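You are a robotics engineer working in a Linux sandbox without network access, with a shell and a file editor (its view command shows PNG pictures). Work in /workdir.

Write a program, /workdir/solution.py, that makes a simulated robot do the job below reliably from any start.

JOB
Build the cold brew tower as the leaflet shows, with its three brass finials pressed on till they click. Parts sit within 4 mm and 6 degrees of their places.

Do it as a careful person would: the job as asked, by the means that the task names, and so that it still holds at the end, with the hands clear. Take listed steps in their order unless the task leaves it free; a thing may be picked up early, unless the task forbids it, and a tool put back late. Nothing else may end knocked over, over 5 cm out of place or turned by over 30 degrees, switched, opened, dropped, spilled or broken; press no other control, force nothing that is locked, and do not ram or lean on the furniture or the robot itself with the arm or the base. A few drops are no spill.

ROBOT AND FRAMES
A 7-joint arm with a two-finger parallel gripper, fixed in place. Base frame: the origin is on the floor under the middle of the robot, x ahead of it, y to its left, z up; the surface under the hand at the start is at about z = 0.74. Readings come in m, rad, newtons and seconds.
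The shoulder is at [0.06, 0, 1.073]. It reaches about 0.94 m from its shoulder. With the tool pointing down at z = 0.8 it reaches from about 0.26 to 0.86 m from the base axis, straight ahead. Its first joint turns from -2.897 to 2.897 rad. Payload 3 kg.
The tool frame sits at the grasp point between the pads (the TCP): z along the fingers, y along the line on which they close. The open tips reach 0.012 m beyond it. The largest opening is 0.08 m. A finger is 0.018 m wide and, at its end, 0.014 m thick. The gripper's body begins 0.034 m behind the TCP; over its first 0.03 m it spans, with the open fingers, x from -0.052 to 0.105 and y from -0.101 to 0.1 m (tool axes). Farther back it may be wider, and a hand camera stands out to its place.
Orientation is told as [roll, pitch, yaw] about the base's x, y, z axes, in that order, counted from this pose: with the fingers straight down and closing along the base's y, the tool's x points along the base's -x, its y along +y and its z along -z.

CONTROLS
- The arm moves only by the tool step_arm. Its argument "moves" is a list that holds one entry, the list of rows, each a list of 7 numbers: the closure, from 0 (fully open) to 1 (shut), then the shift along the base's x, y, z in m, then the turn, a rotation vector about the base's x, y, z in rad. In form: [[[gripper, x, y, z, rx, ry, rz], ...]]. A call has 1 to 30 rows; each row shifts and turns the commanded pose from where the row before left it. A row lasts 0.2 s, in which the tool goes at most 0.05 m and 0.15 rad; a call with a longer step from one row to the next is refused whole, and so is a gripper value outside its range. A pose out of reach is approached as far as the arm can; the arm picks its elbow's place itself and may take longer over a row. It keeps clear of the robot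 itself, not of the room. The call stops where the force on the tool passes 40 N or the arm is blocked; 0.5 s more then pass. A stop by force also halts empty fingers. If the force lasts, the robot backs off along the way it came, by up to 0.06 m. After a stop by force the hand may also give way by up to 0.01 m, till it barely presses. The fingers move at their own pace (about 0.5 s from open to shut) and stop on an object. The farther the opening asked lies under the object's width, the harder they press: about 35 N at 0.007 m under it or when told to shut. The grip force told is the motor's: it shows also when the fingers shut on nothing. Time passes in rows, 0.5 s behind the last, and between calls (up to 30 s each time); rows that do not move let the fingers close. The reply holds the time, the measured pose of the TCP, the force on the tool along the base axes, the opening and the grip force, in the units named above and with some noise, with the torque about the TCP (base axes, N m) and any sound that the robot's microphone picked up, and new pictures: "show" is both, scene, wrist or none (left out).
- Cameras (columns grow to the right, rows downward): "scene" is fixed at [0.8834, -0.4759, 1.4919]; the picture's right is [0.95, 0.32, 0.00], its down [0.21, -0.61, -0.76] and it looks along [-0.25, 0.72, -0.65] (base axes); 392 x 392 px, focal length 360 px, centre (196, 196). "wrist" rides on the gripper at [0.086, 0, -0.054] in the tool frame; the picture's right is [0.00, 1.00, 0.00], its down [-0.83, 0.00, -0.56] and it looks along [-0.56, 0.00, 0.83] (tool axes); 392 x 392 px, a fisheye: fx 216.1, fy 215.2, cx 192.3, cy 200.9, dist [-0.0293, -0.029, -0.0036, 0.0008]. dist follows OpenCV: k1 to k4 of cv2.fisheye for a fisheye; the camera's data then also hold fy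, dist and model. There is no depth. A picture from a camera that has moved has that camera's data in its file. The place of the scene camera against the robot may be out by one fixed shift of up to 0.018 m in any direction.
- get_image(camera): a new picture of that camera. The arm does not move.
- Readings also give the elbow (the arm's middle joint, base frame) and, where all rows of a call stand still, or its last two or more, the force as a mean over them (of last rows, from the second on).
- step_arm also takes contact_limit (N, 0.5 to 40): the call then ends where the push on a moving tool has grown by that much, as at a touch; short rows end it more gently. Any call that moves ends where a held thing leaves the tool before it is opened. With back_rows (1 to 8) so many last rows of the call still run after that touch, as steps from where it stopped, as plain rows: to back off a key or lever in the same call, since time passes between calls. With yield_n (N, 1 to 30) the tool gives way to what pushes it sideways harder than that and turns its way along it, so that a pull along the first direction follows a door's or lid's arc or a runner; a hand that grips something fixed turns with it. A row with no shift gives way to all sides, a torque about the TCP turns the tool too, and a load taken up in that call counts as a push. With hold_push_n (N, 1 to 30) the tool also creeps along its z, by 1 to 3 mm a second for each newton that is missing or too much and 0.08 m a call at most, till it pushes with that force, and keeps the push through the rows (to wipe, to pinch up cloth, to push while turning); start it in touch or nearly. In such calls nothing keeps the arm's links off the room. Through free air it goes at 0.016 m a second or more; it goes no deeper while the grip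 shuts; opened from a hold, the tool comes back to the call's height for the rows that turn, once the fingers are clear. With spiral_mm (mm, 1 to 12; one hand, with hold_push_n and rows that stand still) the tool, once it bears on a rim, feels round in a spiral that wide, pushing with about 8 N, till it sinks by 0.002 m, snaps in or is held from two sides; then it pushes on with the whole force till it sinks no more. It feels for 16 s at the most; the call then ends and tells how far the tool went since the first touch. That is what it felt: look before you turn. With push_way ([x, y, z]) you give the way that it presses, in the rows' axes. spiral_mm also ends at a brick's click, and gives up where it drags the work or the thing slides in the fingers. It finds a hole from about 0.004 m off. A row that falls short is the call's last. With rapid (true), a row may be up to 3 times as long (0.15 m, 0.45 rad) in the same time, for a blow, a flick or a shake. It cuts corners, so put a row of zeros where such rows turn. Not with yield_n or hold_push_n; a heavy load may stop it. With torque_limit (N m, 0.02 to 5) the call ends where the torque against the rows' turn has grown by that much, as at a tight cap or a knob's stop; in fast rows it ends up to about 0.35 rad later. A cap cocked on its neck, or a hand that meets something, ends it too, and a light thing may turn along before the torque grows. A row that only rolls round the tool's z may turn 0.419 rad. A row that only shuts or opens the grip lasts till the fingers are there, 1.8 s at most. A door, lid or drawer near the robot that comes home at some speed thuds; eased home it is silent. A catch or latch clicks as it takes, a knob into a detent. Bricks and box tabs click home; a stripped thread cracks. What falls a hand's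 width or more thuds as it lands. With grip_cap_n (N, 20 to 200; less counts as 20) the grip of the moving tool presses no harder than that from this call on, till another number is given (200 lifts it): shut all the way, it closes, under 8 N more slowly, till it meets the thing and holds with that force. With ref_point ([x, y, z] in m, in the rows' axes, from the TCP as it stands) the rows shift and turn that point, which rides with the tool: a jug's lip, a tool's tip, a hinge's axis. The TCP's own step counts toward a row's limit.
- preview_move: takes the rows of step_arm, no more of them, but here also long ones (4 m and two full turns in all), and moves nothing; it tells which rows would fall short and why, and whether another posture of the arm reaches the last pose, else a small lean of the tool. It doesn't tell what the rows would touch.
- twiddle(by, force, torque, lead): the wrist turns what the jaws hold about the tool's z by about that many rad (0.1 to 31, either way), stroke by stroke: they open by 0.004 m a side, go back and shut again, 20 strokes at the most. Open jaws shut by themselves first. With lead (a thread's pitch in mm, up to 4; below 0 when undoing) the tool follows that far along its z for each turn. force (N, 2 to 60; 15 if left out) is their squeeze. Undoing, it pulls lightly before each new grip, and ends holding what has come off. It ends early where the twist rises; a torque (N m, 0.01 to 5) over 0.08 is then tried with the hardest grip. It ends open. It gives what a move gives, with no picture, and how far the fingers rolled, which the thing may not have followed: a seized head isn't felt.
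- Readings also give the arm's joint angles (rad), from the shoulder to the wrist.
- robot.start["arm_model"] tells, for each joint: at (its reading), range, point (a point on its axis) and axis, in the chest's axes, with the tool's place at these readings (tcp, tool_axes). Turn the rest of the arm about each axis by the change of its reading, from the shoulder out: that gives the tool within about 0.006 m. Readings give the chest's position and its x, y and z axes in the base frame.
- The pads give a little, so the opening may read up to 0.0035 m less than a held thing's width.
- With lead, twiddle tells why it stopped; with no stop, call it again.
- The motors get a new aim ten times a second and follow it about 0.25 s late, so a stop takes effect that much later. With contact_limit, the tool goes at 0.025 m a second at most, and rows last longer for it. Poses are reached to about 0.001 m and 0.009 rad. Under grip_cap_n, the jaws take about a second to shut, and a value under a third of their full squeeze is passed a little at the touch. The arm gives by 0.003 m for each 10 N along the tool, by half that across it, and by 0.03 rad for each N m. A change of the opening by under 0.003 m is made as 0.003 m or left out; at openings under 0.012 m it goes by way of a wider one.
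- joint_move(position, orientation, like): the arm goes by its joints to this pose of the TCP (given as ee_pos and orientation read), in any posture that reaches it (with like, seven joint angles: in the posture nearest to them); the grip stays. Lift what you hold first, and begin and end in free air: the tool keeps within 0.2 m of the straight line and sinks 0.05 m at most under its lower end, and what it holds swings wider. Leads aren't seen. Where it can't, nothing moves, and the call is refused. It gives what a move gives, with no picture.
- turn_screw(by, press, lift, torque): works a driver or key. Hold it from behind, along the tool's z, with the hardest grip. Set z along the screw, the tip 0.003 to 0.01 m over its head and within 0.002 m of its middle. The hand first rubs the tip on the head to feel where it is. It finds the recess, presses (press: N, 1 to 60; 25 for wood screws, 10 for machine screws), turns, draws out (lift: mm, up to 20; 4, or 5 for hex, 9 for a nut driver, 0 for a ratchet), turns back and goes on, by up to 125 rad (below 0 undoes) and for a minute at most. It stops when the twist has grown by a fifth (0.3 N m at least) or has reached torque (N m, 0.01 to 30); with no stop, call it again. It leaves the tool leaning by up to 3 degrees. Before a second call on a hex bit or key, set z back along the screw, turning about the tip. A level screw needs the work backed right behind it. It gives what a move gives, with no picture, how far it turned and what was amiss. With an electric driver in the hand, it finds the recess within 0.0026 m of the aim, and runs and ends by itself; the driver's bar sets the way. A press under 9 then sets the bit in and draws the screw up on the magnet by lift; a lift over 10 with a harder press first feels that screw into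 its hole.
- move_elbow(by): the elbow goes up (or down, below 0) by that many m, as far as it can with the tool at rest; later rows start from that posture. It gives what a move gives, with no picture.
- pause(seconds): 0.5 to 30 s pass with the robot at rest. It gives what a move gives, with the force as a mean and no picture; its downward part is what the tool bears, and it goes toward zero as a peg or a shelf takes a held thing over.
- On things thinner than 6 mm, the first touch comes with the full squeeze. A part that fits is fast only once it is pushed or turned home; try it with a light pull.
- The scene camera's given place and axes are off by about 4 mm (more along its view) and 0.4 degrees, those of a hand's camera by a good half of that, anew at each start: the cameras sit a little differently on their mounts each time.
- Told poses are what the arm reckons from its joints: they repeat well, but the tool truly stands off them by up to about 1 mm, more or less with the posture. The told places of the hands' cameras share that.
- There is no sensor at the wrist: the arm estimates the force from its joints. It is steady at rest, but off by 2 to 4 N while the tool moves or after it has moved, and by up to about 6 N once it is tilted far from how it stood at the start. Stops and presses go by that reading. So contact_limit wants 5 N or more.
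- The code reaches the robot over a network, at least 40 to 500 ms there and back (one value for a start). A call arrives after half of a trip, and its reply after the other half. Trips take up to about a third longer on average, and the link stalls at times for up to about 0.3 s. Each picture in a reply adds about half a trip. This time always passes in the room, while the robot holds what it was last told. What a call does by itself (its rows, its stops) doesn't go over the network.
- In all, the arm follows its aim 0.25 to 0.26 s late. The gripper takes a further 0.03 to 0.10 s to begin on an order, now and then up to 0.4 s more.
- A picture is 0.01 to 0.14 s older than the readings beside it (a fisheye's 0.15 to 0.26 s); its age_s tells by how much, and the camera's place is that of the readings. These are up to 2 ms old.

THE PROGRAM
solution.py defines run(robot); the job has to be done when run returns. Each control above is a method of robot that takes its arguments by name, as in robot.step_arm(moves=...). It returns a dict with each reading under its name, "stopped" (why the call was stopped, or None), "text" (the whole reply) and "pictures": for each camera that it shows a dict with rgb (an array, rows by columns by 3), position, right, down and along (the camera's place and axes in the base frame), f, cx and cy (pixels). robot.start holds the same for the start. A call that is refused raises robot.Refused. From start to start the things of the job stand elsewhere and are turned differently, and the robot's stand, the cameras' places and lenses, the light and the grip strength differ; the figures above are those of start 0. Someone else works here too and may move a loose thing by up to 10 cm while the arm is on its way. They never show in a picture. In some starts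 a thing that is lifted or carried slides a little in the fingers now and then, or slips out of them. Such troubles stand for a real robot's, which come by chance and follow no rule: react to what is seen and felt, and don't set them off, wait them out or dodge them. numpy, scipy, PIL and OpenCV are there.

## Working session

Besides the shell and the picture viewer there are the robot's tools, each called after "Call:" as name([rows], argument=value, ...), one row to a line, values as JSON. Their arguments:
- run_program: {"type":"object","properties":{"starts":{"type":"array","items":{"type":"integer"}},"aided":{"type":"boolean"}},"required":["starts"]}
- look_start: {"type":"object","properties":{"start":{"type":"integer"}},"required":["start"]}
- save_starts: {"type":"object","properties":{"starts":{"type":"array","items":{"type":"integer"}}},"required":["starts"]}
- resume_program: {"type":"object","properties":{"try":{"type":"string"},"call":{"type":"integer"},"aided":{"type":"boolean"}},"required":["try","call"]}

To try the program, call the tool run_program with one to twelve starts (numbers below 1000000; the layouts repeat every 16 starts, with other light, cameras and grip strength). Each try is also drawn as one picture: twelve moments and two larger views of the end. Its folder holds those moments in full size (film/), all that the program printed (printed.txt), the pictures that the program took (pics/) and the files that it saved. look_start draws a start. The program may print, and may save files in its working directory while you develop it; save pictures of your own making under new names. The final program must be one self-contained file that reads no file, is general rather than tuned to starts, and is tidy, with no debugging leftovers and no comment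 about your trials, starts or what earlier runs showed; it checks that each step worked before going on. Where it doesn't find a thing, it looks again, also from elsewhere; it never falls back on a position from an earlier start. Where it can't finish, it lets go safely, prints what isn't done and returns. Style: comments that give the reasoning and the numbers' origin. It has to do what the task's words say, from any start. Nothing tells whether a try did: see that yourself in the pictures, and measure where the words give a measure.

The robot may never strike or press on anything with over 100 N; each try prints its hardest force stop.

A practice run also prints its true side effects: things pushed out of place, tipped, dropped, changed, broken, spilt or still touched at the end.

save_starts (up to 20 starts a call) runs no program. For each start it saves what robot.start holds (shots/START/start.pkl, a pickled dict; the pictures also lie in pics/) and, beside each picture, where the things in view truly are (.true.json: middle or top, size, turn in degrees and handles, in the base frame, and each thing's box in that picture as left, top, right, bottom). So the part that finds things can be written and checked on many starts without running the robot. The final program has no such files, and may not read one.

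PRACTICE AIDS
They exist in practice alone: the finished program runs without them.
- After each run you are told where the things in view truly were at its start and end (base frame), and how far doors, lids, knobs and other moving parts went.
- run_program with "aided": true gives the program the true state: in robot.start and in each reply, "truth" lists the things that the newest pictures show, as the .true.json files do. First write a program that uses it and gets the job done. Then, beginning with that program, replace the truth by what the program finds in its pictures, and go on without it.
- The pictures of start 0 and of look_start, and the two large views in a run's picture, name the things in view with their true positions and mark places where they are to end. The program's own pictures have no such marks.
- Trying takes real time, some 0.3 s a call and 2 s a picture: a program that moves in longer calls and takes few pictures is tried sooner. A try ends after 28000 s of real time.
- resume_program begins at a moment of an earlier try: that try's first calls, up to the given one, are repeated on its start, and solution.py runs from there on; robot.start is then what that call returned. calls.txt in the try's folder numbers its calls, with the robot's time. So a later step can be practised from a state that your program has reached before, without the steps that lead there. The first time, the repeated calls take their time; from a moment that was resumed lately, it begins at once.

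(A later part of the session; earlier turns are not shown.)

Call:
run_program(starts=[216,217,218,219,220,221,222,223,224,225,226,227], aided=true)

```text
start 216: the program ran to its end; ended at 1354 s after 591 calls; force stops 0; side effects: none; picture: runs/043_start216/film.png
truly, at the start (base frame, m): round tower base middle [0.656, 0.293, 0.753], turned 49.0 degrees; long walnut post middle [0.483, 0.6, 0.829], turned -27.0 degrees; short beech post middle [0.482, 0.544, 0.825], turned -27.0 degrees; long walnut post middle [0.527, 0.577, 0.829], turned -27.0 degrees; short beech post middle [0.527, 0.522, 0.825], turned -27.0 degrees; long walnut post middle [0.572, 0.555, 0.829], turned -27.0 degrees; short beech post middle [0.571, 0.499, 0.825], turned -27.0 degrees; three-armed shelf middle [0.381, 0.314, 0.746], turned -14.0 degrees; three-armed shelf middle [0.171, 0.446, 0.746], turned 65.0 degrees; cork coaster middle [0.596, 0.136, 0.748], turned -61.0 degrees; straight glass carafe middle [0.673, 0.071, 0.776], turned -69.0 degrees; white drip lid middle [0.712, 0.0, 0.748], turned 43.0 degrees; short grounds glass middle [0.781, -0.099, 0.768], turned 18.0 degrees; stemmed steel filter middle [0.59, 0.008, 0.78], turned 93.0 degrees; red shower lid middle [0.638, -0.081, 0.748], turned -32.0 degrees; tall water glass middle [0.778, 0.171, 0.777], turned -79.0 degrees
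truly, at the end (base frame, m): round tower base middle [0.656, 0.293, 0.753], turned 49.0 degrees; long walnut post middle [0.605, 0.338, 0.831], turned -50.0 degrees; short beech post middle [0.605, 0.338, 0.959], turned -47.0 degrees; long walnut post middle [0.721, 0.316, 0.831], turned -12.0 degrees; short beech post middle [0.643, 0.227, 0.959], turned -24.0 degrees; long walnut post middle [0.643, 0.227, 0.831], turned -13.0 degrees; short beech post middle [0.721, 0.316, 0.959], turned -46.0 degrees; three-armed shelf middle [0.673, 0.299, 0.892], turned -71.0 degrees; three-armed shelf middle [0.644, 0.305, 1.004], turned 49.0 degrees; cork coaster middle [0.657, 0.294, 0.77], turned -56.0 degrees; straight glass carafe middle [0.656, 0.293, 0.81], turned -54.0 degrees; white drip lid middle [0.656, 0.293, 0.848], turned 84.0 degrees; short grounds glass middle [0.656, 0.293, 0.906], turned 52.0 degrees; stemmed steel filter middle [0.657, 0.294, 0.923], turned 120.0 degrees; red shower lid middle [0.656, 0.293, 0.936], turned 2.0 degrees; tall water glass middle [0.656, 0.294, 1.027], turned -56.0 degrees
The tower is built.
built 21 clicks 3

start 217: the program ran to its end; ended at 1653 s after 693 calls; force stops 0; side effects: none; picture: runs/043_start217/film.png
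truly, at the start (base frame, m): round tower base middle [0.648, 0.294, 0.753], turned -46.0 degrees; long walnut post middle [0.503, 0.686, 0.829], turned -49.0 degrees; short beech post middle [0.482, 0.634, 0.825], turned -49.0 degrees; long walnut post middle [0.536, 0.649, 0.829], turned -49.0 degrees; short beech post middle [0.515, 0.597, 0.825], turned -49.0 degrees; long walnut post middle [0.569, 0.611, 0.829], turned -49.0 degrees; short beech post middle [0.548, 0.559, 0.825], turned -49.0 degrees; three-armed shelf middle [0.452, 0.424, 0.746], turned -29.0 degrees; three-armed shelf middle [0.326, 0.603, 0.746], turned 46.0 degrees; cork coaster middle [0.706, 0.105, 0.748], turned -52.0 degrees; straight glass carafe middle [0.804, 0.122, 0.776], turned 74.0 degrees; white drip lid middle [0.521, 0.185, 0.748], turned -110.0 degrees; short grounds glass middle [0.769, 0.012, 0.768], turned -68.0 degrees; stemmed steel filter middle [0.85, 0.225, 0.78], turned -71.0 degrees; red shower lid middle [0.81, -0.101, 0.748], turned -107.0 degrees; tall water glass middle [0.906, 0.001, 0.777], turned 18.0 degrees
truly, at the end (base frame, m): round tower base middle [0.648, 0.294, 0.753], turned -46.0 degrees; long walnut post middle [0.582, 0.313, 0.831], turned -74.0 degrees; short beech post middle [0.665, 0.228, 0.959], turned -101.0 degrees; long walnut post middle [0.697, 0.341, 0.831], turned -104.0 degrees; short beech post middle [0.582, 0.313, 0.959], turned -70.0 degrees; long walnut post middle [0.665, 0.228, 0.831], turned -108.0 degrees; short beech post middle [0.697, 0.342, 0.959], turned -109.0 degrees; three-armed shelf middle [0.66, 0.306, 0.892], turned -46.0 degrees; three-armed shelf middle [0.631, 0.299, 1.004], turned 74.0 degrees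; cork coaster middle [0.648, 0.295, 0.77], turned -5.0 degrees; straight glass carafe middle [0.647, 0.294, 0.81], turned 110.0 degrees; white drip lid middle [0.647, 0.294, 0.848], turned -86.0 degrees; short grounds glass middle [0.648, 0.294, 0.906], turned -42.0 degrees; stemmed steel filter middle [0.648, 0.294, 0.923], turned -96.0 degrees; red shower lid middle [0.648, 0.294, 0.936], turned -73.0 degrees; tall water glass middle [0.647, 0.295, 1.027], turned 44.0 degrees
The tower is built.
built 21 clicks 3

start 218: the program ran to its end; ended at 1598 s after 760 calls; force stops 0; side effects: none; picture: runs/043_start218/film.png
truly, at the start (base frame, m): round tower base middle [0.522, 0.32, 0.753], turned -43.0 degrees; long walnut post middle [0.556, 0.676, 0.829], turned -69.0 degrees; short beech post middle [0.519, 0.635, 0.825], turned -69.0 degrees; long walnut post middle [0.574, 0.629, 0.829], turned -69.0 degrees; short beech post middle [0.537, 0.588, 0.825], turned -69.0 degrees; long walnut post middle [0.592, 0.583, 0.829], turned -69.0 degrees; short beech post middle [0.555, 0.541, 0.825], turned -69.0 degrees; three-armed shelf middle [0.346, 0.423, 0.746], turned -36.0 degrees; three-armed shelf middle [0.127, 0.53, 0.746], turned 123.0 degrees; cork coaster middle [0.557, -0.054, 0.748], turned -173.0 degrees; straight glass carafe middle [0.639, 0.185, 0.776], turned -37.0 degrees; white drip lid middle [0.368, 0.144, 0.748], turned -76.0 degrees; short grounds glass middle [0.479, 0.131, 0.768], turned -115.0 degrees; stemmed steel filter middle [0.638, -0.008, 0.78], turned 34.0 degrees; red shower lid middle [0.767, 0.222, 0.748], turned -113.0 degrees; tall water glass middle [0.688, 0.075, 0.777], turned 141.0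 degrees
truly, at the end (base frame, m): round tower base middle [0.522, 0.32, 0.753], turned -43.0 degrees; long walnut post middle [0.455, 0.336, 0.831], turned -82.0 degrees; short beech post middle [0.541, 0.255, 0.959], turned -109.0 degrees; long walnut post middle [0.569, 0.369, 0.831], turned -93.0 degrees; short beech post middle [0.455, 0.336, 0.959], turned -79.0 degrees; long walnut post middle [0.541, 0.255, 0.831], turned -108.0 degrees; short beech post middle [0.568, 0.369, 0.959], turned -106.0 degrees; three-armed shelf middle [0.534, 0.332, 0.892], turned -44.0 degrees; three-armed shelf middle [0.505, 0.324, 1.004], turned 76.0 degrees; cork coaster middle [0.523, 0.321, 0.77], turned -119.0 degrees; straight glass carafe middle [0.524, 0.321, 0.81], turned -14.0 degrees; white drip lid middle [0.523, 0.32, 0.848], turned -53.0 degrees; short grounds glass middle [0.521, 0.32, 0.906], turned -97.0 degrees; stemmed steel filter middle [0.522, 0.32, 0.923], turned 69.0 degrees; red shower lid middle [0.521, 0.321, 0.936], turned -83.0 degrees; tall water glass middle [0.521, 0.319, 1.027], turned 170.0 degrees
The tower is built.
built 21 clicks 3

start 219: the program ran to its end; ended at 1679 s after 695 calls; force stops 0; side effects: none; picture: runs/043_start219/film.png
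truly, at the start (base frame, m): round tower base middle [0.574, 0.276, 0.753], turned -49.0 degrees; long walnut post middle [0.453, 0.641, 0.829], turned -52.0 degrees; short beech post middle [0.429, 0.59, 0.825], turned -52.0 degrees; long walnut post middle [0.484, 0.601, 0.829], turned -52.0 degrees; short beech post middle [0.46, 0.551, 0.825], turned -52.0 degrees; long walnut post middle [0.515, 0.562, 0.829], turned -52.0 degrees; short beech post middle [0.491, 0.512, 0.825], turned -52.0 degrees; three-armed shelf middle [0.629, 0.68, 0.746], turned -9.0 degrees; three-armed shelf middle [0.315, 0.435, 0.746], turned 129.0 degrees; cork coaster middle [0.721, -0.061, 0.748], turned -39.0 degrees; straight glass carafe middle [0.944, -0.031, 0.776], turned 25.0 degrees; white drip lid middle [0.775, -0.155, 0.748], turned -121.0 degrees; short grounds glass middle [0.848, 0.105, 0.768], turned -135.0 degrees; stemmed steel filter middle [0.782, 0.039, 0.78], turned -86.0 degrees; red shower lid middle [0.864, -0.126, 0.748], turned 165.0 degrees; tall water glass middle [0.767, 0.192, 0.777], turned 106.0 degrees
truly, at the end (base frame, m): round tower base middle [0.574, 0.276, 0.753], turned -49.0 degrees; long walnut post middle [0.51, 0.298, 0.831], turned -76.0 degrees; short beech post middle [0.587, 0.209, 0.959], turned -88.0 degrees; long walnut post middle [0.587, 0.209, 0.831], turned -115.0 degrees; short beech post middle [0.509, 0.298, 0.959], turned 50.0 degrees; long walnut post middle [0.626, 0.32, 0.831], turned -82.0 degrees; short beech post middle [0.626, 0.32, 0.959], turned -72.0 degrees; three-armed shelf middle [0.558, 0.281, 1.004], turned 71.0 degrees; three-armed shelf middle [0.557, 0.281, 0.892], turned 71.0 degrees; cork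 coaster middle [0.574, 0.276, 0.77], turned -12.0 degrees; straight glass carafe middle [0.575, 0.276, 0.81], turned 159.0 degrees; white drip lid middle [0.575, 0.275, 0.848], turned -66.0 degrees; short grounds glass middle [0.575, 0.276, 0.906], turned -115.0 degrees; stemmed steel filter middle [0.574, 0.275, 0.923], turned -60.0 degrees; red shower lid middle [0.573, 0.276, 0.936], turned -158.0 degrees; tall water glass middle [0.574, 0.274, 1.027], turned 159.0 degrees
beech post 1: the beech post is nowhere to be seen
beech post 3: no room for a grip on the beech post
The tower is built.
built 21 clicks 3

start 220: the program ran to its end; ended at 1281 s after 566 calls; force stops 0; side effects: none; picture: runs/043_start220/film.png
truly, at the start (base frame, m): round tower base middle [0.524, 0.312, 0.753], turned -48.0 degrees; long walnut post middle [0.498, 0.722, 0.829], turned -50.0 degrees; short beech post middle [0.476, 0.671, 0.825], turned -50.0 degrees; long walnut post middle [0.53, 0.684, 0.829], turned -50.0 degrees; short beech post middle [0.508, 0.633, 0.825], turned -50.0 degrees; long walnut post middle [0.563, 0.646, 0.829], turned -50.0 degrees; short beech post middle [0.54, 0.595, 0.825], turned -50.0 degrees; three-armed shelf middle [0.423, 0.53, 0.746], turned 147.0 degrees; three-armed shelf middle [0.245, 0.454, 0.746], turned -145.0 degrees; cork coaster middle [0.438, 0.118, 0.748], turned -53.0 degrees; straight glass carafe middle [0.578, 0.15, 0.776], turned -52.0 degrees; white drip lid middle [0.37, 0.24, 0.748], turned 165.0 degrees; short grounds glass middle [0.725, -0.139, 0.768], turned 60.0 degrees; stemmed steel filter middle [0.698, 0.246, 0.78], turned 72.0 degrees; red shower lid middle [0.738, 0.007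, 0.748], turned 63.0 degrees; tall water glass middle [0.558, 0.0, 0.777], turned 48.0 degrees
truly, at the end (base frame, m): round tower base middle [0.524, 0.312, 0.753], turned -48.0 degrees; long walnut post middle [0.459, 0.333, 0.831], turned -69.0 degrees; short beech post middle [0.537, 0.246, 0.959], turned -120.0 degrees; long walnut post middle [0.575, 0.357, 0.831], turned -101.0 degrees; short beech post middle [0.575, 0.358, 0.959], turned -100.0 degrees; long walnut post middle [0.537, 0.246, 0.831], turned -105.0 degrees; short beech post middle [0.459, 0.333, 0.959], turned -61.0 degrees; three-armed shelf middle [0.527, 0.296, 1.004], turned -168.0 degrees; three-armed shelf middle [0.527, 0.295, 0.892], turned -168.0 degrees; cork coaster middle [0.524, 0.312, 0.77], turned -28.0 degrees; straight glass carafe middle [0.523, 0.311, 0.81], turned -13.0 degrees; white drip lid middle [0.524, 0.311, 0.848], turned 170.0 degrees; short grounds glass middle [0.524, 0.312, 0.906], turned 106.0 degrees; stemmed steel filter middle [0.524, 0.312, 0.923], turned -151.0 degrees; red shower lid middle [0.524, 0.312, 0.936], turned 92.0 degrees; tall water glass middle [0.524, 0.312, 1.027], turned 82.0 degrees
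needle: no room for a grip on the needle
needle: no room for a grip on the needle
needle: no room for a grip on the needle
needle: no room for a grip on the needle
Not done: gave up on the needle; still to be placed: needle, blue lid
built 19 clicks 3

start 221: the program ran to its end; ended at 1230 s after 563 calls; force stops 0; side effects: none; picture: runs/043_start221/film.png
truly, at the start (base frame, m): round tower base middle [0.508, 0.281, 0.753], turned -41.0 degrees; long walnut post middle [0.506, 0.693, 0.829], turned -49.0 degrees; short beech post middle [0.484, 0.641, 0.825], turned -49.0 degrees; long walnut post middle [0.538, 0.655, 0.829], turned -49.0 degrees; short beech post middle [0.517, 0.603, 0.825], turned -49.0 degrees; long walnut post middle [0.571, 0.617, 0.829], turned -49.0 degrees; short beech post middle [0.549, 0.565, 0.825], turned -49.0 degrees; three-armed shelf middle [0.336, 0.412, 0.746], turned -35.0 degrees; three-armed shelf middle [0.16, 0.514, 0.746], turned 148.0 degrees; cork coaster middle [0.732, 0.259, 0.748], turned 172.0 degrees; straight glass carafe middle [0.618, 0.147, 0.776], turned -170.0 degrees; white drip lid middle [0.78, 0.182, 0.748], turned 24.0 degrees; short grounds glass middle [0.658, 0.353, 0.768], turned 54.0 degrees; stemmed steel filter middle [0.739, -0.036, 0.78], turned 104.0 degrees; red shower lid middle [0.675, 0.018, 0.748], turned -5.0 degrees; tall water glass middle [0.67, 0.495, 0.777], turned 11.0 degrees
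truly, at the end (base frame, m): round tower base middle [0.508, 0.281, 0.753], turned -41.0 degrees; long walnut post middle [0.442, 0.294, 0.831], turned -68.0 degrees; short beech post middle [0.553, 0.332, 0.959], turned -82.0 degrees; long walnut post middle [0.553, 0.332, 0.831], turned -99.0 degrees; short beech post middle [0.53, 0.216, 0.959], turned -75.0 degrees; long walnut post middle [0.53, 0.216, 0.831], turned -104.0 degrees; short beech post middle [0.442, 0.294, 0.959], turned -61.0 degrees; three-armed shelf middle [0.52, 0.293, 0.892], turned -41.0 degrees; three-armed shelf middle [0.492, 0.284, 1.004], turned 79.0 degrees; cork coaster middle [0.509, 0.282, 0.77], turned -139.0 degrees; straight glass carafe middle [0.51, 0.282, 0.81], turned -54.0 degrees; short grounds glass middle [0.509, 0.28, 0.906], turned 45.0 degrees; stemmed steel filter middle [0.51, 0.281, 0.923], turned 137.0 degrees; red shower lid middle [0.509, 0.281, 0.936], turned 25.0 degrees; tall water glass middle [0.509, 0.281, 1.027], turned 33.0 degrees; brass valve needle middle [0.508, 0.281, 1.047], turned -179.0 degrees
The tower is built.
built 21 clicks 3

start 222: the program ran to its end; ended at 1395 s after 575 calls; force stops 0; side effects: none; picture: runs/043_start222/film.png
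truly, at the start (base frame, m): round tower base middle [0.485, 0.369, 0.753], turned -46.0 degrees; long walnut post middle [0.41, 0.713, 0.829], turned -57.0 degrees; short beech post middle [0.381, 0.665, 0.825], turned -57.0 degrees; long walnut post middle [0.437, 0.67, 0.829], turned -57.0 degrees; short beech post middle [0.408, 0.622, 0.825], turned -57.0 degrees; long walnut post middle [0.464, 0.628, 0.829], turned -57.0 degrees; short beech post middle [0.435, 0.58, 0.825], turned -57.0 degrees; three-armed shelf middle [0.321, 0.513, 0.746], turned -134.0 degrees; three-armed shelf middle [0.195, 0.732, 0.746], turned 39.0 degrees; cork coaster middle [0.493, 0.148, 0.748], turned 60.0 degrees; straight glass carafe middle [0.576, 0.219, 0.776], turned 113.0 degrees; white drip lid middle [0.677, -0.048, 0.748], turned 84.0 degrees; short grounds glass middle [0.733, 0.425, 0.768], turned 154.0 degrees; stemmed steel filter middle [0.66, 0.078, 0.78], turned 11.0 degrees; red shower lid middle [0.773, 0.206, 0.748], turned 164.0 degrees; tall water glass middle [0.628, 0.47, 0.777], turned 140.0 degrees
truly, at the end (base frame, m): round tower base middle [0.485, 0.369, 0.753], turned -46.0 degrees; long walnut post middle [0.42, 0.388, 0.831], turned -74.0 degrees; short beech post middle [0.501, 0.303, 0.959], turned -81.0 degrees; long walnut post middle [0.501, 0.303, 0.831], turned -104.0 degrees; short beech post middle [0.42, 0.388, 0.959], turned -71.0 degrees; long walnut post middle [0.534, 0.416, 0.831], turned -74.0 degrees; short beech post middle [0.534, 0.416, 0.959], turned -93.0 degrees; three-armed shelf middle [0.498, 0.381, 0.892], turned -47.0 degrees; three-armed shelf middle [0.498, 0.381, 1.004], turned -46.0 degrees; cork coaster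 middle [0.486, 0.369, 0.77], turned 87.0 degrees; straight glass carafe middle [0.486, 0.369, 0.81], turned 146.0 degrees; white drip lid middle [0.486, 0.369, 0.848], turned 134.0 degrees; short grounds glass middle [0.485, 0.37, 0.906], turned 143.0 degrees; stemmed steel filter middle [0.486, 0.37, 0.923], turned 46.0 degrees; red shower lid middle [0.486, 0.37, 0.936], turned -152.0 degrees; tall water glass middle [0.486, 0.369, 1.027], turned 142.0 degrees
The tower is built.
built 21 clicks 3

start 223: the program ran to its end; ended at 1691 s after 744 calls; force stops 0; side effects: none; picture: runs/043_start223/film.png
truly, at the start (base frame, m): round tower base middle [0.438, 0.368, 0.753], turned -45.0 degrees; long walnut post middle [0.413, 0.79, 0.829], turned -79.0 degrees; short beech post middle [0.369, 0.755, 0.825], turned -79.0 degrees; long walnut post middle [0.423, 0.74, 0.829], turned -79.0 degrees; short beech post middle [0.378, 0.706, 0.825], turned -79.0 degrees; long walnut post middle [0.432, 0.691, 0.829], turned -79.0 degrees; short beech post middle [0.388, 0.657, 0.825], turned -79.0 degrees; three-armed shelf middle [0.195, 0.401, 0.746], turned -58.0 degrees; three-armed shelf middle [0.108, 0.684, 0.746], turned 11.0 degrees; cork coaster middle [0.59, 0.011, 0.748], turned -46.0 degrees; straight glass carafe middle [0.56, 0.468, 0.776], turned -23.0 degrees; white drip lid middle [0.751, 0.291, 0.748], turned -126.0 degrees; short grounds glass middle [0.602, 0.131, 0.768], turned 50.0 degrees; stemmed steel filter middle [0.675, 0.319, 0.78], turned -37.0 degrees; red shower lid middle [0.752, 0.096, 0.748], turned -62.0 degrees; tall water glass middle [0.8, 0.206, 0.777], turned 69.0 degrees
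truly, at the end (base frame, m): round tower base middle [0.438, 0.368, 0.753], turned -45.0 degrees; long walnut post middle [0.373, 0.385, 0.831], turned -74.0 degrees; short beech post middle [0.372, 0.385, 0.959], turned -97.0 degrees; long walnut post middle [0.486, 0.416, 0.831], turned -99.0 degrees; short beech post middle [0.486, 0.416, 0.959], turned -99.0 degrees; long walnut post middle [0.456, 0.302, 0.831], turned -103.0 degrees; short beech post middle [0.456, 0.302, 0.959], turned -88.0 degrees; three-armed shelf middle [0.451, 0.38, 0.892], turned -45.0 degrees; three-armed shelf middle [0.45, 0.38, 1.004], turned -45.0 degrees; cork coaster middle [0.438, 0.368, 0.77], turned -31.0 degrees; straight glass carafe middle [0.438, 0.367, 0.81], turned -39.0 degrees; white drip lid middle [0.438, 0.367, 0.848], turned -22.0 degrees; short grounds glass middle [0.439, 0.368, 0.906], turned 80.0 degrees; stemmed steel filter middle [0.439, 0.368, 0.923], turned -20.0 degrees; red shower lid middle [0.439, 0.368, 0.936], turned -25.0 degrees; tall water glass middle [0.437, 0.367, 1.028], turned 104.0 degrees
needle: no room for a grip on the needle
needle: no room for a grip on the needle
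needle: no room for a grip on the needle
needle: no room for a grip on the needle
Not done: gave up on the needle; still to be placed: needle, blue lid
built 19 clicks 3

start 224: the program ran to its end; ended at 1440 s after 597 calls; force stops 0; side effects: none; picture: runs/043_start224/film.png
truly, at the start (base frame, m): round tower base middle [0.605, 0.228, 0.753], turned -60.0 degrees; long walnut post middle [0.5, 0.581, 0.829], turned -7.0 degrees; short beech post middle [0.518, 0.528, 0.825], turned -7.0 degrees; long walnut post middle [0.55, 0.574, 0.829], turned -7.0 degrees; short beech post middle [0.568, 0.522, 0.825], turned -7.0 degrees; long walnut post middle [0.599, 0.568, 0.829], turned -7.0 degrees; short beech post middle [0.617, 0.515, 0.825], turned -7.0 degrees; three-armed shelf middle [0.415, 0.35, 0.746], turned -26.0 degrees; cork coaster middle [0.483, 0.075, 0.748], turned 148.0 degrees; straight glass carafe middle [0.815, 0.062, 0.776], turned 33.0 degrees; white drip lid middle [0.61, -0.087, 0.748], turned 27.0 degrees; short grounds glass middle [0.697, -0.054, 0.768], turned -24.0 degrees; stemmed steel filter middle [0.941, 0.036, 0.78], turned -149.0 degrees; red shower lid middle [0.75, 0.127, 0.748], turned 10.0 degrees; tall water glass middle [0.815, -0.056, 0.777], turned 59.0 degrees; brass valve needle middle [0.649, 0.561, 0.798], turned -7.0 degrees
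truly, at the end (base frame, m): round tower base middle [0.605, 0.228, 0.753], turned -60.0 degrees; long walnut post middle [0.546, 0.261, 0.831], turned -31.0 degrees; short beech post middle [0.545, 0.261, 0.959], turned -28.0 degrees; long walnut post middle [0.663, 0.263, 0.831], turned -13.0 degrees; short beech post middle [0.663, 0.263, 0.959], turned -20.0 degrees; long walnut post middle [0.605, 0.16, 0.831], turned -18.0 degrees; short beech post middle [0.605, 0.159, 0.959], turned 9.0 degrees; three-armed shelf middle [0.62, 0.237, 0.892], turned -60.0 degrees; three-armed shelf middle [0.619, 0.237, 1.004], turned -59.0 degrees; cork coaster middle [0.606, 0.229, 0.77], turned 170.0 degrees; straight glass carafe middle [0.606, 0.228, 0.81], turned 31.0 degrees; white drip lid middle [0.605, 0.228, 0.848], turned 67.0 degrees; short grounds glass middle [0.605, 0.228, 0.906], turned 3.0 degrees; stemmed steel filter middle [0.605, 0.228, 0.923], turned 46.0 degrees; red shower lid middle [0.604, 0.228, 0.936], turned 53.0 degrees; tall water glass middle [0.605, 0.227, 1.027], turned 87.0 degrees
The tower is built.
built 21 clicks 3

start 225: the program ran to its end; ended at 1297 s after 496 calls; force stops 0; side effects: none; picture: runs/043_start225/film.png
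truly, at the start (base frame, m): round tower base middle [0.545, 0.288, 0.753], turned -135.0 degrees; long walnut post middle [0.368, 0.665, 0.829], turned -7.0 degrees; short beech post middle [0.387, 0.612, 0.825], turned -7.0 degrees; long walnut post middle [0.418, 0.659, 0.829], turned -7.0 degrees; short beech post middle [0.436, 0.606, 0.825], turned -7.0 degrees; long walnut post middle [0.467, 0.652, 0.829], turned -7.0 degrees; short beech post middle [0.486, 0.6, 0.825], turned -7.0 degrees; three-armed shelf middle [0.308, 0.355, 0.746], turned -22.0 degrees; three-armed shelf middle [0.127, 0.516, 0.746], turned 93.0 degrees; cork coaster middle [0.42, 0.11, 0.748], turned -54.0 degrees; straight glass carafe middle [0.437, 0.204, 0.776], turned -40.0 degrees; white drip lid middle [0.739, -0.136, 0.748], turned -124.0 degrees; short grounds glass middle [0.536, 0.046, 0.768], turned 60.0 degrees; stemmed steel filter middle [0.787, 0.171, 0.78], turned 58.0 degrees; red shower lid middle [0.682, 0.018, 0.748], turned -52.0 degrees; tall water glass middle [0.706, 0.409, 0.777], turned -105.0 degrees
truly, at the end (base frame, m): round tower base middle [0.546, 0.288, 0.753], turned -135.0 degrees; long walnut post middle [0.48, 0.27, 0.831], turned -39.0 degrees; short beech post middle [0.563, 0.354, 0.959], turned -42.0 degrees; long walnut post middle [0.563, 0.353, 0.831], turned -3.0 degrees; short beech post middle [0.593, 0.239, 0.959], turned -21.0 degrees; long walnut post middle [0.593, 0.239, 0.831], turned -10.0 degrees; short beech post middle [0.48, 0.27, 0.959], turned -24.0 degrees; three-armed shelf middle [0.551, 0.304, 0.892], turned -15.0 degrees; three-armed shelf middle [0.529, 0.283, 1.004], turned 105.0 degrees; cork coaster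 middle [0.545, 0.287, 0.77], turned 75.0 degrees; straight glass carafe middle [0.545, 0.285, 0.81], turned 8.0 degrees; white drip lid middle [0.545, 0.284, 0.848], turned -36.0 degrees; short grounds glass middle [0.546, 0.288, 0.906], turned 85.0 degrees; stemmed steel filter middle [0.545, 0.288, 0.923], turned 75.0 degrees; red shower lid middle [0.545, 0.288, 0.936], turned -23.0 degrees; tall water glass middle [0.406, 0.488, 0.778], turned -82.0 degrees
finial 3: no room for a grip on the finial
finial 3: no room for a grip on the finial
finial 3: no room for a grip on the finial
finial 3: no room for a grip on the finial
finial 3: no room for a grip on the finial
Not done: gave up on the finial 3; still to be placed: finial 3, water glass, needle, blue lid
built 17 clicks 2

start 226: the program ran to its end; ended at 1435 s after 600 calls; force stops 0; side effects: none; picture: runs/043_start226/film.png
truly, at the start (base frame, m): round tower base middle [0.519, 0.288, 0.753], turned -54.0 degrees; long walnut post middle [0.538, 0.714, 0.829], turned -63.0 degrees; short beech post middle [0.505, 0.67, 0.825], turned -63.0 degrees; long walnut post middle [0.56, 0.67, 0.829], turned -63.0 degrees; short beech post middle [0.527, 0.625, 0.825], turned -63.0 degrees; long walnut post middle [0.583, 0.625, 0.829], turned -63.0 degrees; short beech post middle [0.55, 0.58, 0.825], turned -63.0 degrees; three-armed shelf middle [0.34, 0.452, 0.746], turned -51.0 degrees; three-armed shelf middle [0.153, 0.63, 0.746], turned 90.0 degrees; cork coaster middle [0.617, 0.089, 0.748], turned -31.0 degrees; straight glass carafe middle [0.743, 0.229, 0.776], turned 93.0 degrees; white drip lid middle [0.725, -0.008, 0.748], turned -163.0 degrees; short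 grounds glass middle [0.536, 0.045, 0.768], turned -50.0 degrees; stemmed steel filter middle [0.591, -0.047, 0.78], turned -123.0 degrees; red shower lid middle [0.442, 0.095, 0.748], turned -20.0 degrees; tall water glass middle [0.887, 0.202, 0.777], turned -87.0 degrees
truly, at the end (base frame, m): round tower base middle [0.519, 0.288, 0.753], turned -54.0 degrees; long walnut post middle [0.457, 0.316, 0.831], turned -82.0 degrees; short beech post middle [0.457, 0.315, 0.959], turned -81.0 degrees; long walnut post middle [0.574, 0.327, 0.831], turned -105.0 degrees; short beech post middle [0.574, 0.327, 0.959], turned -104.0 degrees; long walnut post middle [0.525, 0.22, 0.831], turned -108.0 degrees; short beech post middle [0.525, 0.22, 0.959], turned -92.0 degrees; three-armed shelf middle [0.533, 0.298, 0.892], turned -54.0 degrees; three-armed shelf middle [0.504, 0.294, 1.004], turned 65.0 degrees; cork coaster middle [0.52, 0.288, 0.77], turned 27.0 degrees; straight glass carafe middle [0.52, 0.289, 0.81], turned 112.0 degrees; short grounds glass middle [0.519, 0.289, 0.906], turned -24.0 degrees; stemmed steel filter middle [0.52, 0.289, 0.923], turned -87.0 degrees; red shower lid middle [0.519, 0.289, 0.936], turned -2.0 degrees; tall water glass middle [0.52, 0.288, 1.027], turned -69.0 degrees; brass valve needle middle [0.519, 0.287, 1.047], turned -81.0 degrees
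The tower is built.
built 21 clicks 3

start 227: the program ran to its end; ended at 1159 s after 508 calls; force stops 0; side effects: none; picture: runs/043_start227/film.png
truly, at the start (base frame, m): round tower base middle [0.575, 0.424, 0.753], turned 51.0 degrees; long walnut post middle [0.34, 0.65, 0.829], turned -23.0 degrees; short beech post middle [0.343, 0.594, 0.825], turned -23.0 degrees; long walnut post middle [0.386, 0.63, 0.829], turned -23.0 degrees; short beech post middle [0.389, 0.575, 0.825], turned -23.0 degrees; long walnut post middle [0.432, 0.611, 0.829], turned -23.0 degrees; short beech post middle [0.435, 0.555, 0.825], turned -23.0 degrees; three-armed shelf middle [0.31, 0.388, 0.746], turned 49.0 degrees; three-armed shelf middle [0.128, 0.513, 0.746], turned -13.0 degrees; cork coaster middle [0.651, -0.117, 0.748], turned -78.0 degrees; straight glass carafe middle [0.665, 0.0, 0.776], turned -168.0 degrees; white drip lid middle [0.537, 0.036, 0.748], turned -150.0 degrees; short grounds glass middle [0.686, 0.092, 0.768], turned -45.0 degrees; stemmed steel filter middle [0.61, 0.116, 0.78], turned 12.0 degrees; red shower lid middle [0.355, 0.202, 0.748], turned -132.0 degrees; tall water glass middle [0.729, 0.167, 0.777], turned 69.0 degrees
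truly, at the end (base frame, m): round tower base middle [0.575, 0.424, 0.753], turned 51.0 degrees; long walnut post middle [0.521, 0.466, 0.831], turned -45.0 degrees; short beech post middle [0.521, 0.466, 0.959], turned -38.0 degrees; long walnut post middle [0.638, 0.448, 0.831], turned 2.0 degrees; short beech post middle [0.639, 0.448, 0.959], turned -6.0 degrees; long walnut post middle [0.564, 0.356, 0.831], turned -7.0 degrees; short beech post middle [0.564, 0.356, 0.959], turned -77.0 degrees; three-armed shelf middle [0.561, 0.435, 0.892], turned 51.0 degrees; three-armed shelf middle [0.591, 0.43, 1.004], turned -69.0 degrees; cork coaster middle [0.575, 0.424, 0.77], turned -14.0 degrees; straight glass carafe middle [0.576, 0.424, 0.81], turned -145.0 degrees; white drip lid middle [0.575, 0.424, 0.848], turned -131.0 degrees; short grounds glass middle [0.575, 0.424, 0.906], turned -24.0 degrees; stemmed steel filter middle [0.575, 0.424, 0.923], turned 40.0 degrees; red shower lid middle [0.575, 0.425, 0.936], turned -127.0 degrees; tall water glass middle [0.729, 0.167, 0.777], turned 69.0 degrees
finial 3: the jaws closed to 0.0241 on the finial
finial 3: the jaws closed to 0.0240 on the finial
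finial 3: the jaws closed to 0.0240 on the finial
finial 3: the jaws closed to 0.0238 on the finial
finial 3: the jaws closed to 0.0236 on the finial
Not done: gave up on the finial 3; still to be placed: finial 3, water glass, needle, blue lid
built 17 clicks 2
```

```bash
cd /workdir && for s in 220 223 225 227 219; do echo "--- $s"; k=needle; [ $s = 225 -o $s = 227 ] && k="finial 3"; [ $s = 219 ] && k="beech post 1"; awk "/=== $k/{p=1} p" runs/043_start$s/notes.txt | grep -vE "locate|hand |hover|miss|  down|placed|free|rated" | cut -c1-170 | head -16; done
```

```text
--- 220
 1180 === needle (call 533)
 1180 plan needle r 0.81 twist -0.00 pitch -0.17 lower 0.00
 1193 gripped needle 0.0094 42.5 servo 0.7
 1193   ref    needle        sup 0.71 d [ 0.3 -0.6  0.5] [0. 0. 0.]
 1196   !! DROP needle 2 [0.58  0.595 0.84 ] None 0.0
 1199   !! the held thing left the tool {} [ 0.84  0.8   0.02  1.23 -0.02  0.94  0.02]
PRINT needle: the needle slipped out of the fingers
 1204 again needle [0.593 0.606 0.798] lean 0.00 sup 0.77
 1209 again close needle [0.593 0.606 0.798] lean 0.00 yaw -0.00 sup 0.88 T post [0.575, 0.357, 0.831] 0
 1209 plan needle r 0.81 twist 0.00 pitch -0.17 lower 0.00
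 1221 gripped needle 0.0094 43.2 servo 0.6
 1221   ref    needle        sup 0.71 d [ 0.3 -0.2  0.4] [0. 0. 0.]
 1231   !! stopped in row 20: the held thing left the tool; the commanded pose is now the measured one {'heard': 'thud, thud'} [ 0.7  -0.02 -0.04  1.82 -0.01  1.17  0.01]
PRINT needle: the needle slipped out of the fingers
 1236 again needle [0.481 0.28  0.77 ] lean 1.57 sup 0.44
 1247 again close needle [0.495 0.261 0.768] lean 1.57 yaw 2.27 sup 0.44 T coaster [0.524, 0.312, 0.77] 0
--- 223
 1276 === needle (call 553)
 1276 plan needle r 0.75 twist 0.00 pitch 0.00 lower 0.00
 1289 gripped needle 0.0095 38.7 servo 0.3
 1289   ref    needle        sup 0.71 d [0.2 0.3 0.2] [ 0.  0. -0.]
 1295   !! DROP needle 0 [0.343 0.578 0.839] thud 0.0
 1298   !! the held thing left the tool {} [ 0.96  0.42  0.17  1.82 -0.09  0.9   0.13]
PRINT needle: the needle slipped out of the fingers
 1302 again needle [0.325 0.559 0.745] lean 1.57 sup 0.71
 1314 again close needle [0.325 0.558 0.746] lean 1.59 yaw 1.44 sup 0.82 T post [0.373, 0.385, 0.831] 0
 1314 plan needle r 0.57 twist 0.30 pitch -1.32 lower 0.00
 1323 elbow 0.0257 0.006 [-0.035 -0.017  0.058  0.005 -0.044  0.     0.019] [-0.382  0.16   0.345] None
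 1333 gripped needle 0.0084 39.3 servo 0.2
 1333   ref    needle        sup 0.62 d [-0.6  0.8  0.1] [ 0. -0.  0.]
 1364 down  [-0.714 -0.441 26.673] [-0.5, 1.2, 1.1]
 1371 down stopped in row 7:  [ 0.395  0.391 13.373] [1.4, 1.8, 2.0]
 1373   !! pushed [ 0.585  0.4   13.116] [1.6, 1.5, 9.5]
--- 225
 1215 === finial 3 (call 476)
 1215 plan finial r 0.59 twist 0.70 pitch 0.17 lower 0.00
 1231 gripped finial 0.0189 43.3 servo 0.2
 1231   ref    finial        sup 0.62 d [ 0.3 -0.1  0.4] [-0.  0. -0.]
 1234   !! DROP finial 6 [0.492 0.405 0.96 ] thud 0.0
 1239   !! the held thing left the tool {} [ 0.63  0.28  0.17  1.87 -0.17  1.13 -0.57]
PRINT finial 3: the finial slipped out of the fingers
 1247 again finial [0.485 0.394 0.75 ] lean 1.57 sup 0.67
 1258 again close finial [0.485 0.395 0.75 ] lean 1.57 yaw -2.17 sup 0.50 T post [0.563, 0.353, 0.831] 0
PRINT finial 3: no room for a grip on the finial
PRINT finial 3: no room for a grip on the finial
PRINT finial 3: no room for a grip on the finial
PRINT finial 3: no room for a grip on the finial
PRINT finial 3: no room for a grip on the finial
--- 227
 1056 === finial 3 (call 457)
 1056 plan finial r 0.53 twist 0.00 pitch 0.00 lower 0.00
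 1070 gripped finial 0.0182 32.3 servo 0.7
 1070   ref    finial        sup 0.74 d [ 0.1  0.4 -0.2] [-0. -0.  0.]
 1072   !! DROP finial 6 [0.523 0.255 0.857] thud 0.0
 1076   !! the held thing left the tool {} [ 0.38  0.22  0.12  2.3  -0.04  0.62  0.04]
PRINT finial 3: the finial slipped out of the fingers
 1082 again finial [0.543 0.233 0.75 ] lean 1.57 sup 0.58
 1090 again close finial [0.547 0.233 0.752] lean 0.00 yaw -0.00 sup 0.58 T post [0.564, 0.356, 0.831] 0
 1090 plan finial r 0.54 twist 0.00 pitch 0.00 lower 0.00
 1104 gripped finial 0.0241 31.9 servo 0.1
PRINT finial 3: the jaws closed to 0.0241 on the finial
 1106 plan finial r 0.54 twist 0.00 pitch 0.00 lower 0.00
 1115 gripped finial 0.024 31.3 servo 0.4
PRINT finial 3: the jaws closed to 0.0240 on the finial
 1117 plan finial r 0.54 twist 0.00 pitch 0.00 lower 0.00
--- 219
  714 === beech post 1 (call 307)
  714 plan beech post r 0.68 twist 0.52 pitch 0.00 lower 0.00
  718 elbow 0.0302 0.003 [-0.025 -0.016  0.03  -0.002 -0.016 -0.001  0.013] [-0.007  0.422  0.3  ] None
  728 gripped beech post 0.018 37.4 servo 0.7
  728   ref    beech post    sup 0.32 d [-0.2  0.1  0.6] [ 0.  2. -0.]
  732   !! DROP beech post 1 [0.443 0.539 0.85 ] None 0.0
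  735   !! the held thing left the tool {} [ 0.89  0.44  0.07  1.73 -0.04  0.97 -0.5 ]
PRINT beech post 1: the beech post slipped out of the fingers
  741 again beech post [0.443 0.54  0.825] lean 0.00 sup 0.00
  746 again beech post [0.443 0.54  0.825] lean 0.00 sup 0.00
  754 again beech post [0.443 0.54  0.825] lean 0.00 sup 0.00
  762 again beech post [0.443 0.54  0.825] lean 0.00 sup 0.00
  772 again beech post [0.443 0.54  0.825] lean 0.00 sup 0.00
  780 again beech post [0.665 0.935 0.749] lean 1.57 sup 0.40
  790 again close beech post [0.443 0.54  0.825] lean 0.00 yaw -0.00 sup 0.00 T post [0.429, 0.59, 0.825] 0
  798 again beech post [0.443 0.54  0.825] lean 0.00 sup 0.00
```

```bash
cd /workdir && cat src/f_plan.py | sed -n 1,420p
```

```text
# --------------------------------------------------------------------------
# The leaflet, and which part to take how.
# --------------------------------------------------------------------------

@dataclass
class Step:
    """One part to be set down.  Its gates are the heights of its foot over the
    seat at which it has to be lined up before it goes lower."""
    name: str
    kind: str
    hosts: tuple           # names of the parts that it sits on
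    spot: tuple            # where its foot goes, in a host's frame
    gates: tuple
    caged: bool = False    # the hand has to reach down between the walnut posts
    guide: str = None      # a part to aim by where the host itself shows badly
    threads: str = None    # a rod that goes through its hole at the first gate
    place: Part = None     # the seat, if that is not on the tower

    def seat(self, tower):
        """The part as it is to rest; a shelf takes its turn from its three posts."""
        if self.place:
            return self.place
        points = np.array([tower[name].point(self.spot) for name in self.hosts])
        middle, yaw = points.mean(0), tower["base"].yaw
        if len(points) == 3:
            yaw += np.mean(wrap(np.arctan2(*(points - middle)[:, 1::-1].T) - yaw, THIRDS[1]))
        return Part(self.kind, middle, turn(yaw), built=True)


def setting_down(place):
    """The step that sets a part on the table, or back into the rack."""
    return Step(f"{place.kind}, set aside", place.kind, (), (), (0.02 * place.racked,), place=place)


def leaflet_steps():
    """The leaflet's pictures 2 to 13.  Heights follow from the parts' sizes; the
    first gate of a caged part is where the hand's body passes the pins."""
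    walnut, beech = (tuple(f"{wood} post {n}" for n in (1, 2, 3)) for wood in ("walnut", "beech"))
    return [*(Step(name, "walnut post", ("base",), (*way[:2] * PITCH, 0.010), (0.016,))
              for name, way in zip(walnut, heading(THIRDS))),
            Step("coaster", "coaster", ("base",), (0, 0, 0.022), (0.097, 0.004), caged=True),
            Step("carafe", "carafe", ("coaster",), (0, 0, 0.012), (0.057, 0.004), caged=True),
            Step("white lid", "white lid", ("carafe",), (0, 0, 0.066), (0.018, 0.006), caged=True),
            Step("lower shelf", "shelf", walnut, (0, 0, 0.136), (0.026,)),
            Step("grounds glass", "grounds glass", ("lower shelf",), (0, 0, -0.008), (0.020,)),
            Step("filter", "filter", ("grounds glass",), (0, 0, 0.005), (0.051, 0.017)),
            Step("red lid", "red lid", ("grounds glass",), (0, 0, 0.050), (0.035, 0.006), threads="filter"),
            *(Step(name, "beech post", (under,), (0, 0, 0.148), (0.014,), guide="lower shelf")
              for name, under in zip(beech, walnut)),
            Step("upper shelf", "shelf", beech, (0, 0, 0.100), (0.022,)),
            *(Step(f"finial {n}", "finial", (under,), (0, 0, 0.112), (0.010,), guide="upper shelf")
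              for n, under in enumerate(beech, 1)),
            Step("water glass", "water glass", ("upper shelf",), (0, 0, -0.008), (0.020,)),
            Step("needle", "needle", ("water glass",), (0, 0, 0.005), (0.070, 0.015)),
            Step("blue lid", "blue lid", ("water glass",), (0, 0, 0.069), (0.041, 0.006), threads="needle")]


PITCHES = np.radians([0, 10, -10, 18, -18, 26, -26, 34, -34, 42, -42, 50, -50])
# Over a lying part, and round a lying glass; with more, hand or finger meets the table.
SLANTS = np.radians([0, 15, -15, 30, -30, 40, -40, 48, 56, 64])
ROLLS = (0.0, 0.2, -0.2, 0.38, -0.38)
STEEP = np.radians(22)    # with more tilt than this the camera sees the seat badly
HOVER = 0.012             # a part is looked at this far over each gate
SHOVE_RISE = 0.08         # before and after a shove the fingertips stand over the tallest loose part
# These have a broad, flat foot and room for a tilted hand beside them.  If one
# falls over, it is stood on the table and taken anew, which is more exact.
STANDING_UP = ("beech post", "filter", "carafe", "grounds glass", "water glass")
TIPPY = ("walnut post", "needle")    # too slim a foot to be stood on the table


def loose(kind, parts):
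    return [part for part in parts if part.kind == kind and not part.built]


def without(parts, *some):
    return [part for part in parts if part not in some]


def is_at(part, seat, within):
    """Whether a loose part stands at its seat on the tower."""
    return seat.built and np.linalg.norm(part.at - seat.at) < within and not part.lying


def lift_for(part):
    """From the grip up to where the fingertips are over the part, and a part from
    the rack is out of its hole even if it has slid."""
    return part.shape.width + 0.02 if part.lying else part.shape.overlap + 0.012 + 0.022 * part.racked


def grips_for(part, step):
    """All grips by which the part could be brought to the step's seat."""
    if part.lying and part.kind in STANDING_UP and not step.place:
        return []
    if part.lying:
        rolls = ROLLS if part.shape.clear else (0.0,)
        lowers = np.arange(0, part.shape.tips - 0.0015, 0.025 + 0.02 * part.shape.clear)
        return [Grip(part.kind, slant + lean, lower=lower, roll=roll)
                for roll, lower, slant, lean in product(rolls, lowers, SLANTS, (-part.lean, part.lean))]
    if step.caged:
        return [Grip(part.kind, 0.0, behind=0.003)]
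    return [Grip(part.kind, pitch, arm) for pitch in PITCHES for arm in ((0, np.pi) if part.kind == "shelf" else (0,))]


class Planner:
    """Chooses parts, grips and spots.  Merits and costs count in metres of
    clearance, up to AMPLE, so a cost of 0.004 gives away a third of that."""

    def __init__(self, room, steps):
        self.room, self.steps = room, steps

    def best_pose(self, grip, part, cylinders, rise, near=0.0):
        """The tool's pose on the part with the most room, and its merit."""
        balls, best = hand_balls(grip.opening), (-np.inf, None)
        # On the tower and beside a lying part, the fingertips are meant to come
        # close over what the part rests on, so the room is judged from higher up.
        spare = 0.008 * part.built + 0.003 * part.lying
        for pose in sorted(grip.poses(part), key=lambda pose: abs(pose.twist - near)):
            cost = 0.0004 * abs(pose.twist - near)
            if AMPLE - cost <= best[0]:
                break
            room = self.room.shaft(pose.moved(spare * UP), rise, balls, cylinders)
            if room >= TIGHT and min(room, AMPLE) - cost > best[0]:
                best = min(room, AMPLE) - cost, pose
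        return best

    def seat_pose(self, grip, step, seat, cylinders, near=0.0):
        if step.caged:
            # The hand fits only with its camera in a gap and its back to a post,
            # turned by 0.03 in favour of its thicker end.
            poses = [grip.pose(seat, yaw) for yaw in seat.yaw + THIRDS + 0.03]
            return AMPLE, min((pose for pose in poses if pose.possible()), key=lambda pose: abs(pose.twist - 0.3))
        return self.best_pose(replace(grip, roll=0.0), seat, cylinders, step.gates[0] + HOVER, near)

    def plan(self, candidates, parts, step, seat, margin=0.0):
        """The best part, grip and pose to take one of the candidates with, such
        that the same grip also serves at the seat.  None if there is none."""
        best = (-np.inf, None)
        for part in candidates:
            cylinders = cylinders_of(without(parts, part)) + [0, 0, margin, 0, margin]
            for grip in grips_for(part, step):
                # Upright grips hold best, and a shelf is best held under the camera.  A near
                # part goes first, and so does a post out of the rack, before it is knocked about.
                cost = (0.008 * abs(abs(grip.pitch) - seat.lean) + 0.015 * abs(grip.roll) + 0.001 * grip.arm
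                        + 0.05 * grip.lower + (0.03 if part.racked else 0.008 * apart(part.at, seat.at)))
                if AMPLE - cost <= best[0]:
                    continue
                if is_at(part, seat, 0.01):
                    merit, pose = self.seat_pose(grip, step, replace(seat, at=part.at), cylinders)
                else:
                    merit, pose = self.best_pose(grip, part, cylinders, lift_for(part))
                if merit - cost > best[0]:
                    merit = min(merit, self.seat_pose(grip, step, seat, cylinders)[0])
                if merit - cost > best[0]:
                    best = merit - cost, (part, grip, pose)
        return best[1]

    def lifting(self, part, parts):
        """The grips that can at least lift the part from among the others."""
        cylinders = cylinders_of(without(parts, part))
        return (grip for grip in grips_for(part, setting_down(part))
                if self.best_pose(grip, part, cylinders, lift_for(part))[1])

    def foreseen(self, tower):
        """The tower as it will stand in the end."""
        tower = dict(tower)
        for step in self.steps:
            if step.name not in tower:
                tower[step.name] = step.seat(tower)
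        return tower

    def ease(self, point, cylinders):
        """How easy it is to get at a point: tall things and a long reach hinder."""
        x, y, r, _, top = cylinders.T
        gaps = np.hypot(point[0] - x, point[1] - y) - r - 0.5 * (top - TABLE)
        border = min(self.room.from_edge(point[None])[0], self.room.from_leaflet(point[None])[0])
        return min(gaps.min(), border - 0.08, 0.06) - max(abs(polar(point)[0] - 0.55) - 0.15, 0)

    def shifts(self, part, cylinders):
        """Ways and lengths by which the part can slide to an easier place, best first."""
        own = part.cylinders()
        at_its_height = (cylinders[:, 3] < own[:, 4].max()) & (cylinders[:, 4] > part.lowest + 0.002)
        x, y, r, _, _ = cylinders[at_its_height].T[:, :, None]

        def gap(shift):
            return (np.hypot(own[:, 0] + shift[0] - x, own[:, 1] + shift[1] - y) - own[:, 2] - r).min(initial=0.004)

        gains = [(self.ease(part.middle + length * way, cylinders) - self.ease(part.middle, cylinders), way, length)
                 for way in heading(np.arange(24) * np.pi / 12) for length in (0.03, 0.06, 0.1)
                 if all(gap(along * way) > gap(0 * way) - 0.002 for along in np.arange(0.01, length + 0.01, 0.01))]
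        return [shift for gain, *shift in sorted(gains, key=lambda gain: -gain[0]) if gain > 0.004]

    def shoving(self, part, parts):
        """For a part that no grip can take: the poses from which and to which the
        shut fingertips push it to an easier place.  If its middle is out of their
        reach, a lying part is swung round by one end.  None if there are none."""
        others, own = cylinders_of(without(parts, part)), part.cylinders()
        for share, (way, length) in product((0, 0.35, -0.35) if part.lying else (0,), self.shifts(part, others)):
            if share and abs(way @ part.axes[:, 2]) > 0.5:    # the fingers would slide along it
                continue
            touch = (part.middle + share * part.shape.height * part.axes[:, 2])[:2]
            along, aside = ((own[:, :2] - touch) @ [way[:2], [way[1], -way[0]]]).T
            rear = (own[:, 2] - along)[np.abs(aside) < own[:, 2] + 0.009].max() + 0.009    # half a fingertip
            for pitch, twist in product((0, -0.35, 0.5, 0.8, 1.05), sorted(np.arange(-4, 9) * np.pi / 8, key=abs)):
                pose = facing(np.r_[touch, part.lowest + 0.003 + tips_under_pads(pitch)] - rear * way, twist, pitch)
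                pose = pose.moved(-0.003 * pose.axes[:, 2])
                # Fingers that hang far over the part would jam it against the table.
                if pitch * heading(pose.yaw) @ way <= 0.55 and (stroke := self.stroke(pose, way, length, own, others)):
                    return stroke
        return None

    def stroke(self, touch, way, length, own, others):
        """The ends of a push that meets the part (own) at the pose touch; None if the
        hand cannot come down behind it, or would brush the others."""
        balls, end = hand_balls(0.0), touch.moved(length * way)
        if self.room.shaft(end, SHOVE_RISE, balls, others) < 0.002:
            return None
        for back in np.arange(0.006, 0.05, 0.006):
            start = touch.moved(-back * way)
            if self.room.shaft(start, SHOVE_RISE, balls, own) > 0.003:
                clear = all(self.room.shaft(start.moved(along * way), SHOVE_RISE * (along == 0), balls, others) > 0.002
                            for along in np.arange(0, back + length, 0.01))
                return (start, end) if clear else None
        return None

    def free_spots(self, part, cylinders, size):
        """The roomiest spots within easy reach, near ones first, 4 cm apart."""
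        cells = self.room.cells[::10, ::10].reshape(-1, 3)
        border = np.minimum(self.room.from_edge(cells) - 0.02, self.room.from_leaflet(cells))
        room = np.minimum(distance_to(cells, cylinders), border) - size
        reach = np.hypot(*(cells - SHOULDER)[:, :2].T)
        merit = np.minimum(room, 0.07) - 0.03 * np.hypot(*(cells - part.at)[:, :2].T)
        usable, spots = np.flatnonzero((room > 0.015) & (reach > 0.38) & (reach < 0.74)), []
        for cell in cells[usable[np.argsort(-merit[usable])]]:
            if len(spots) < 25 and all(apart(cell, spot) > 0.039 for spot in spots):
                spots.append(cell)
        return spots

    def parking(self, part, parts, tower):
        """The step that moves the part to a spot where it is easy to take when the
        tower stands; a lying part that cannot be stood up is laid down there.
        None if it cannot be moved."""
        now = cylinders_of(without(parts, part))
        later = np.vstack([now, cylinders_of(self.foreseen(tower).values())])
        grips = {replace(grip, roll=0.0) for grip in self.lifting(part, parts)}
        fallen = cylinders_of(other for other in without(parts, part) if other.lying)
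        kept_free = np.vstack([later, fallen + [0, 0, 0.1, 0, 0]])    # these will need room for a tilted hand
        stands = part.kind in STANDING_UP or not (part.lying or part.kind in TIPPY)
        leans = [0.0] * stands + list(part.shape.lies[:1]) * bool(part.lying or not stands)
        for lean in leans if grips else ():
            size = part.shape.height / 2 if lean else part.shape.radius
            turns = np.arange(4) * (np.pi / 2 if lean else np.pi / 6) if lean or part.kind == "shelf" else (0.0,)
            for cell in self.free_spots(part, kept_free, size):
                for spot in (resting(part.kind, cell, polar(cell)[1] + np.pi + angle, lean) for angle in turns):
                    easy = Grip(part.kind, 0.82 - lean if lean else 0.0)
                    if (self.best_pose(easy, spot, later, 0.06)[0] > 0.008
                            and any(self.best_pose(grip, spot, now, 0.04)[0] > 0.005 for grip in grips)):
                        return setting_down(spot)
        return None

    def clearing(self, parts, tower, parked):
        """A loose part that should be moved now, with the step for that: one that
        could not be taken at its turn, because it has fallen over, is too far for
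        an upright grip, behind the tower or hemmed in; or else what hems it in."""
        seats, then = self.foreseen(tower), list(parts)
        for step in (step for step in self.steps if step.name not in tower):
            candidates, seat = loose(step.kind, then), seats[step.name]
            movable = [part for part in then if not (part.built or part.kind == "rack" or part in parked)]
            plan = self.plan(candidates, then, step, seat, margin=0.002)
            if plan is None:
                suspects = chain((part for part in candidates if not part.racked),
                                 self.blockers(candidates, movable, then, parts, step, seat))
            else:
                suspects = [plan[0]] if abs(plan[1].pitch) > STEEP and not (plan[0].lying or plan[0].racked) else []
            for part in suspects:
                if part in movable and (parking := self.parking(part, parts, tower)):
                    return part, parking
            then = without(then, *(plan or candidates)[:1]) + [seat]
        return None

    def blockers(self, candidates, movable, then, now, step, seat):
        """The fewest neighbours that have to go so that a candidate can be taken at
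        its turn, or at least be moved, then or now.  The rack is emptied last."""
        for part in candidates:
            near = sorted(without(movable, part), key=lambda other: apart(other.middle, part.middle))[:7]
            for frees in (lambda gone: self.plan([part], without(then, *gone), step, seat),
                          lambda gone: any(self.lifting(part, without(then, *gone))),
                          lambda gone: any(self.lifting(part, without(now, *gone)))):
                if frees(near):
                    for other in sorted(near[::-1], key=lambda other: not other.racked):
                        if frees(without(near, other)):
                            near.remove(other)
                    yield from near
                    return
```

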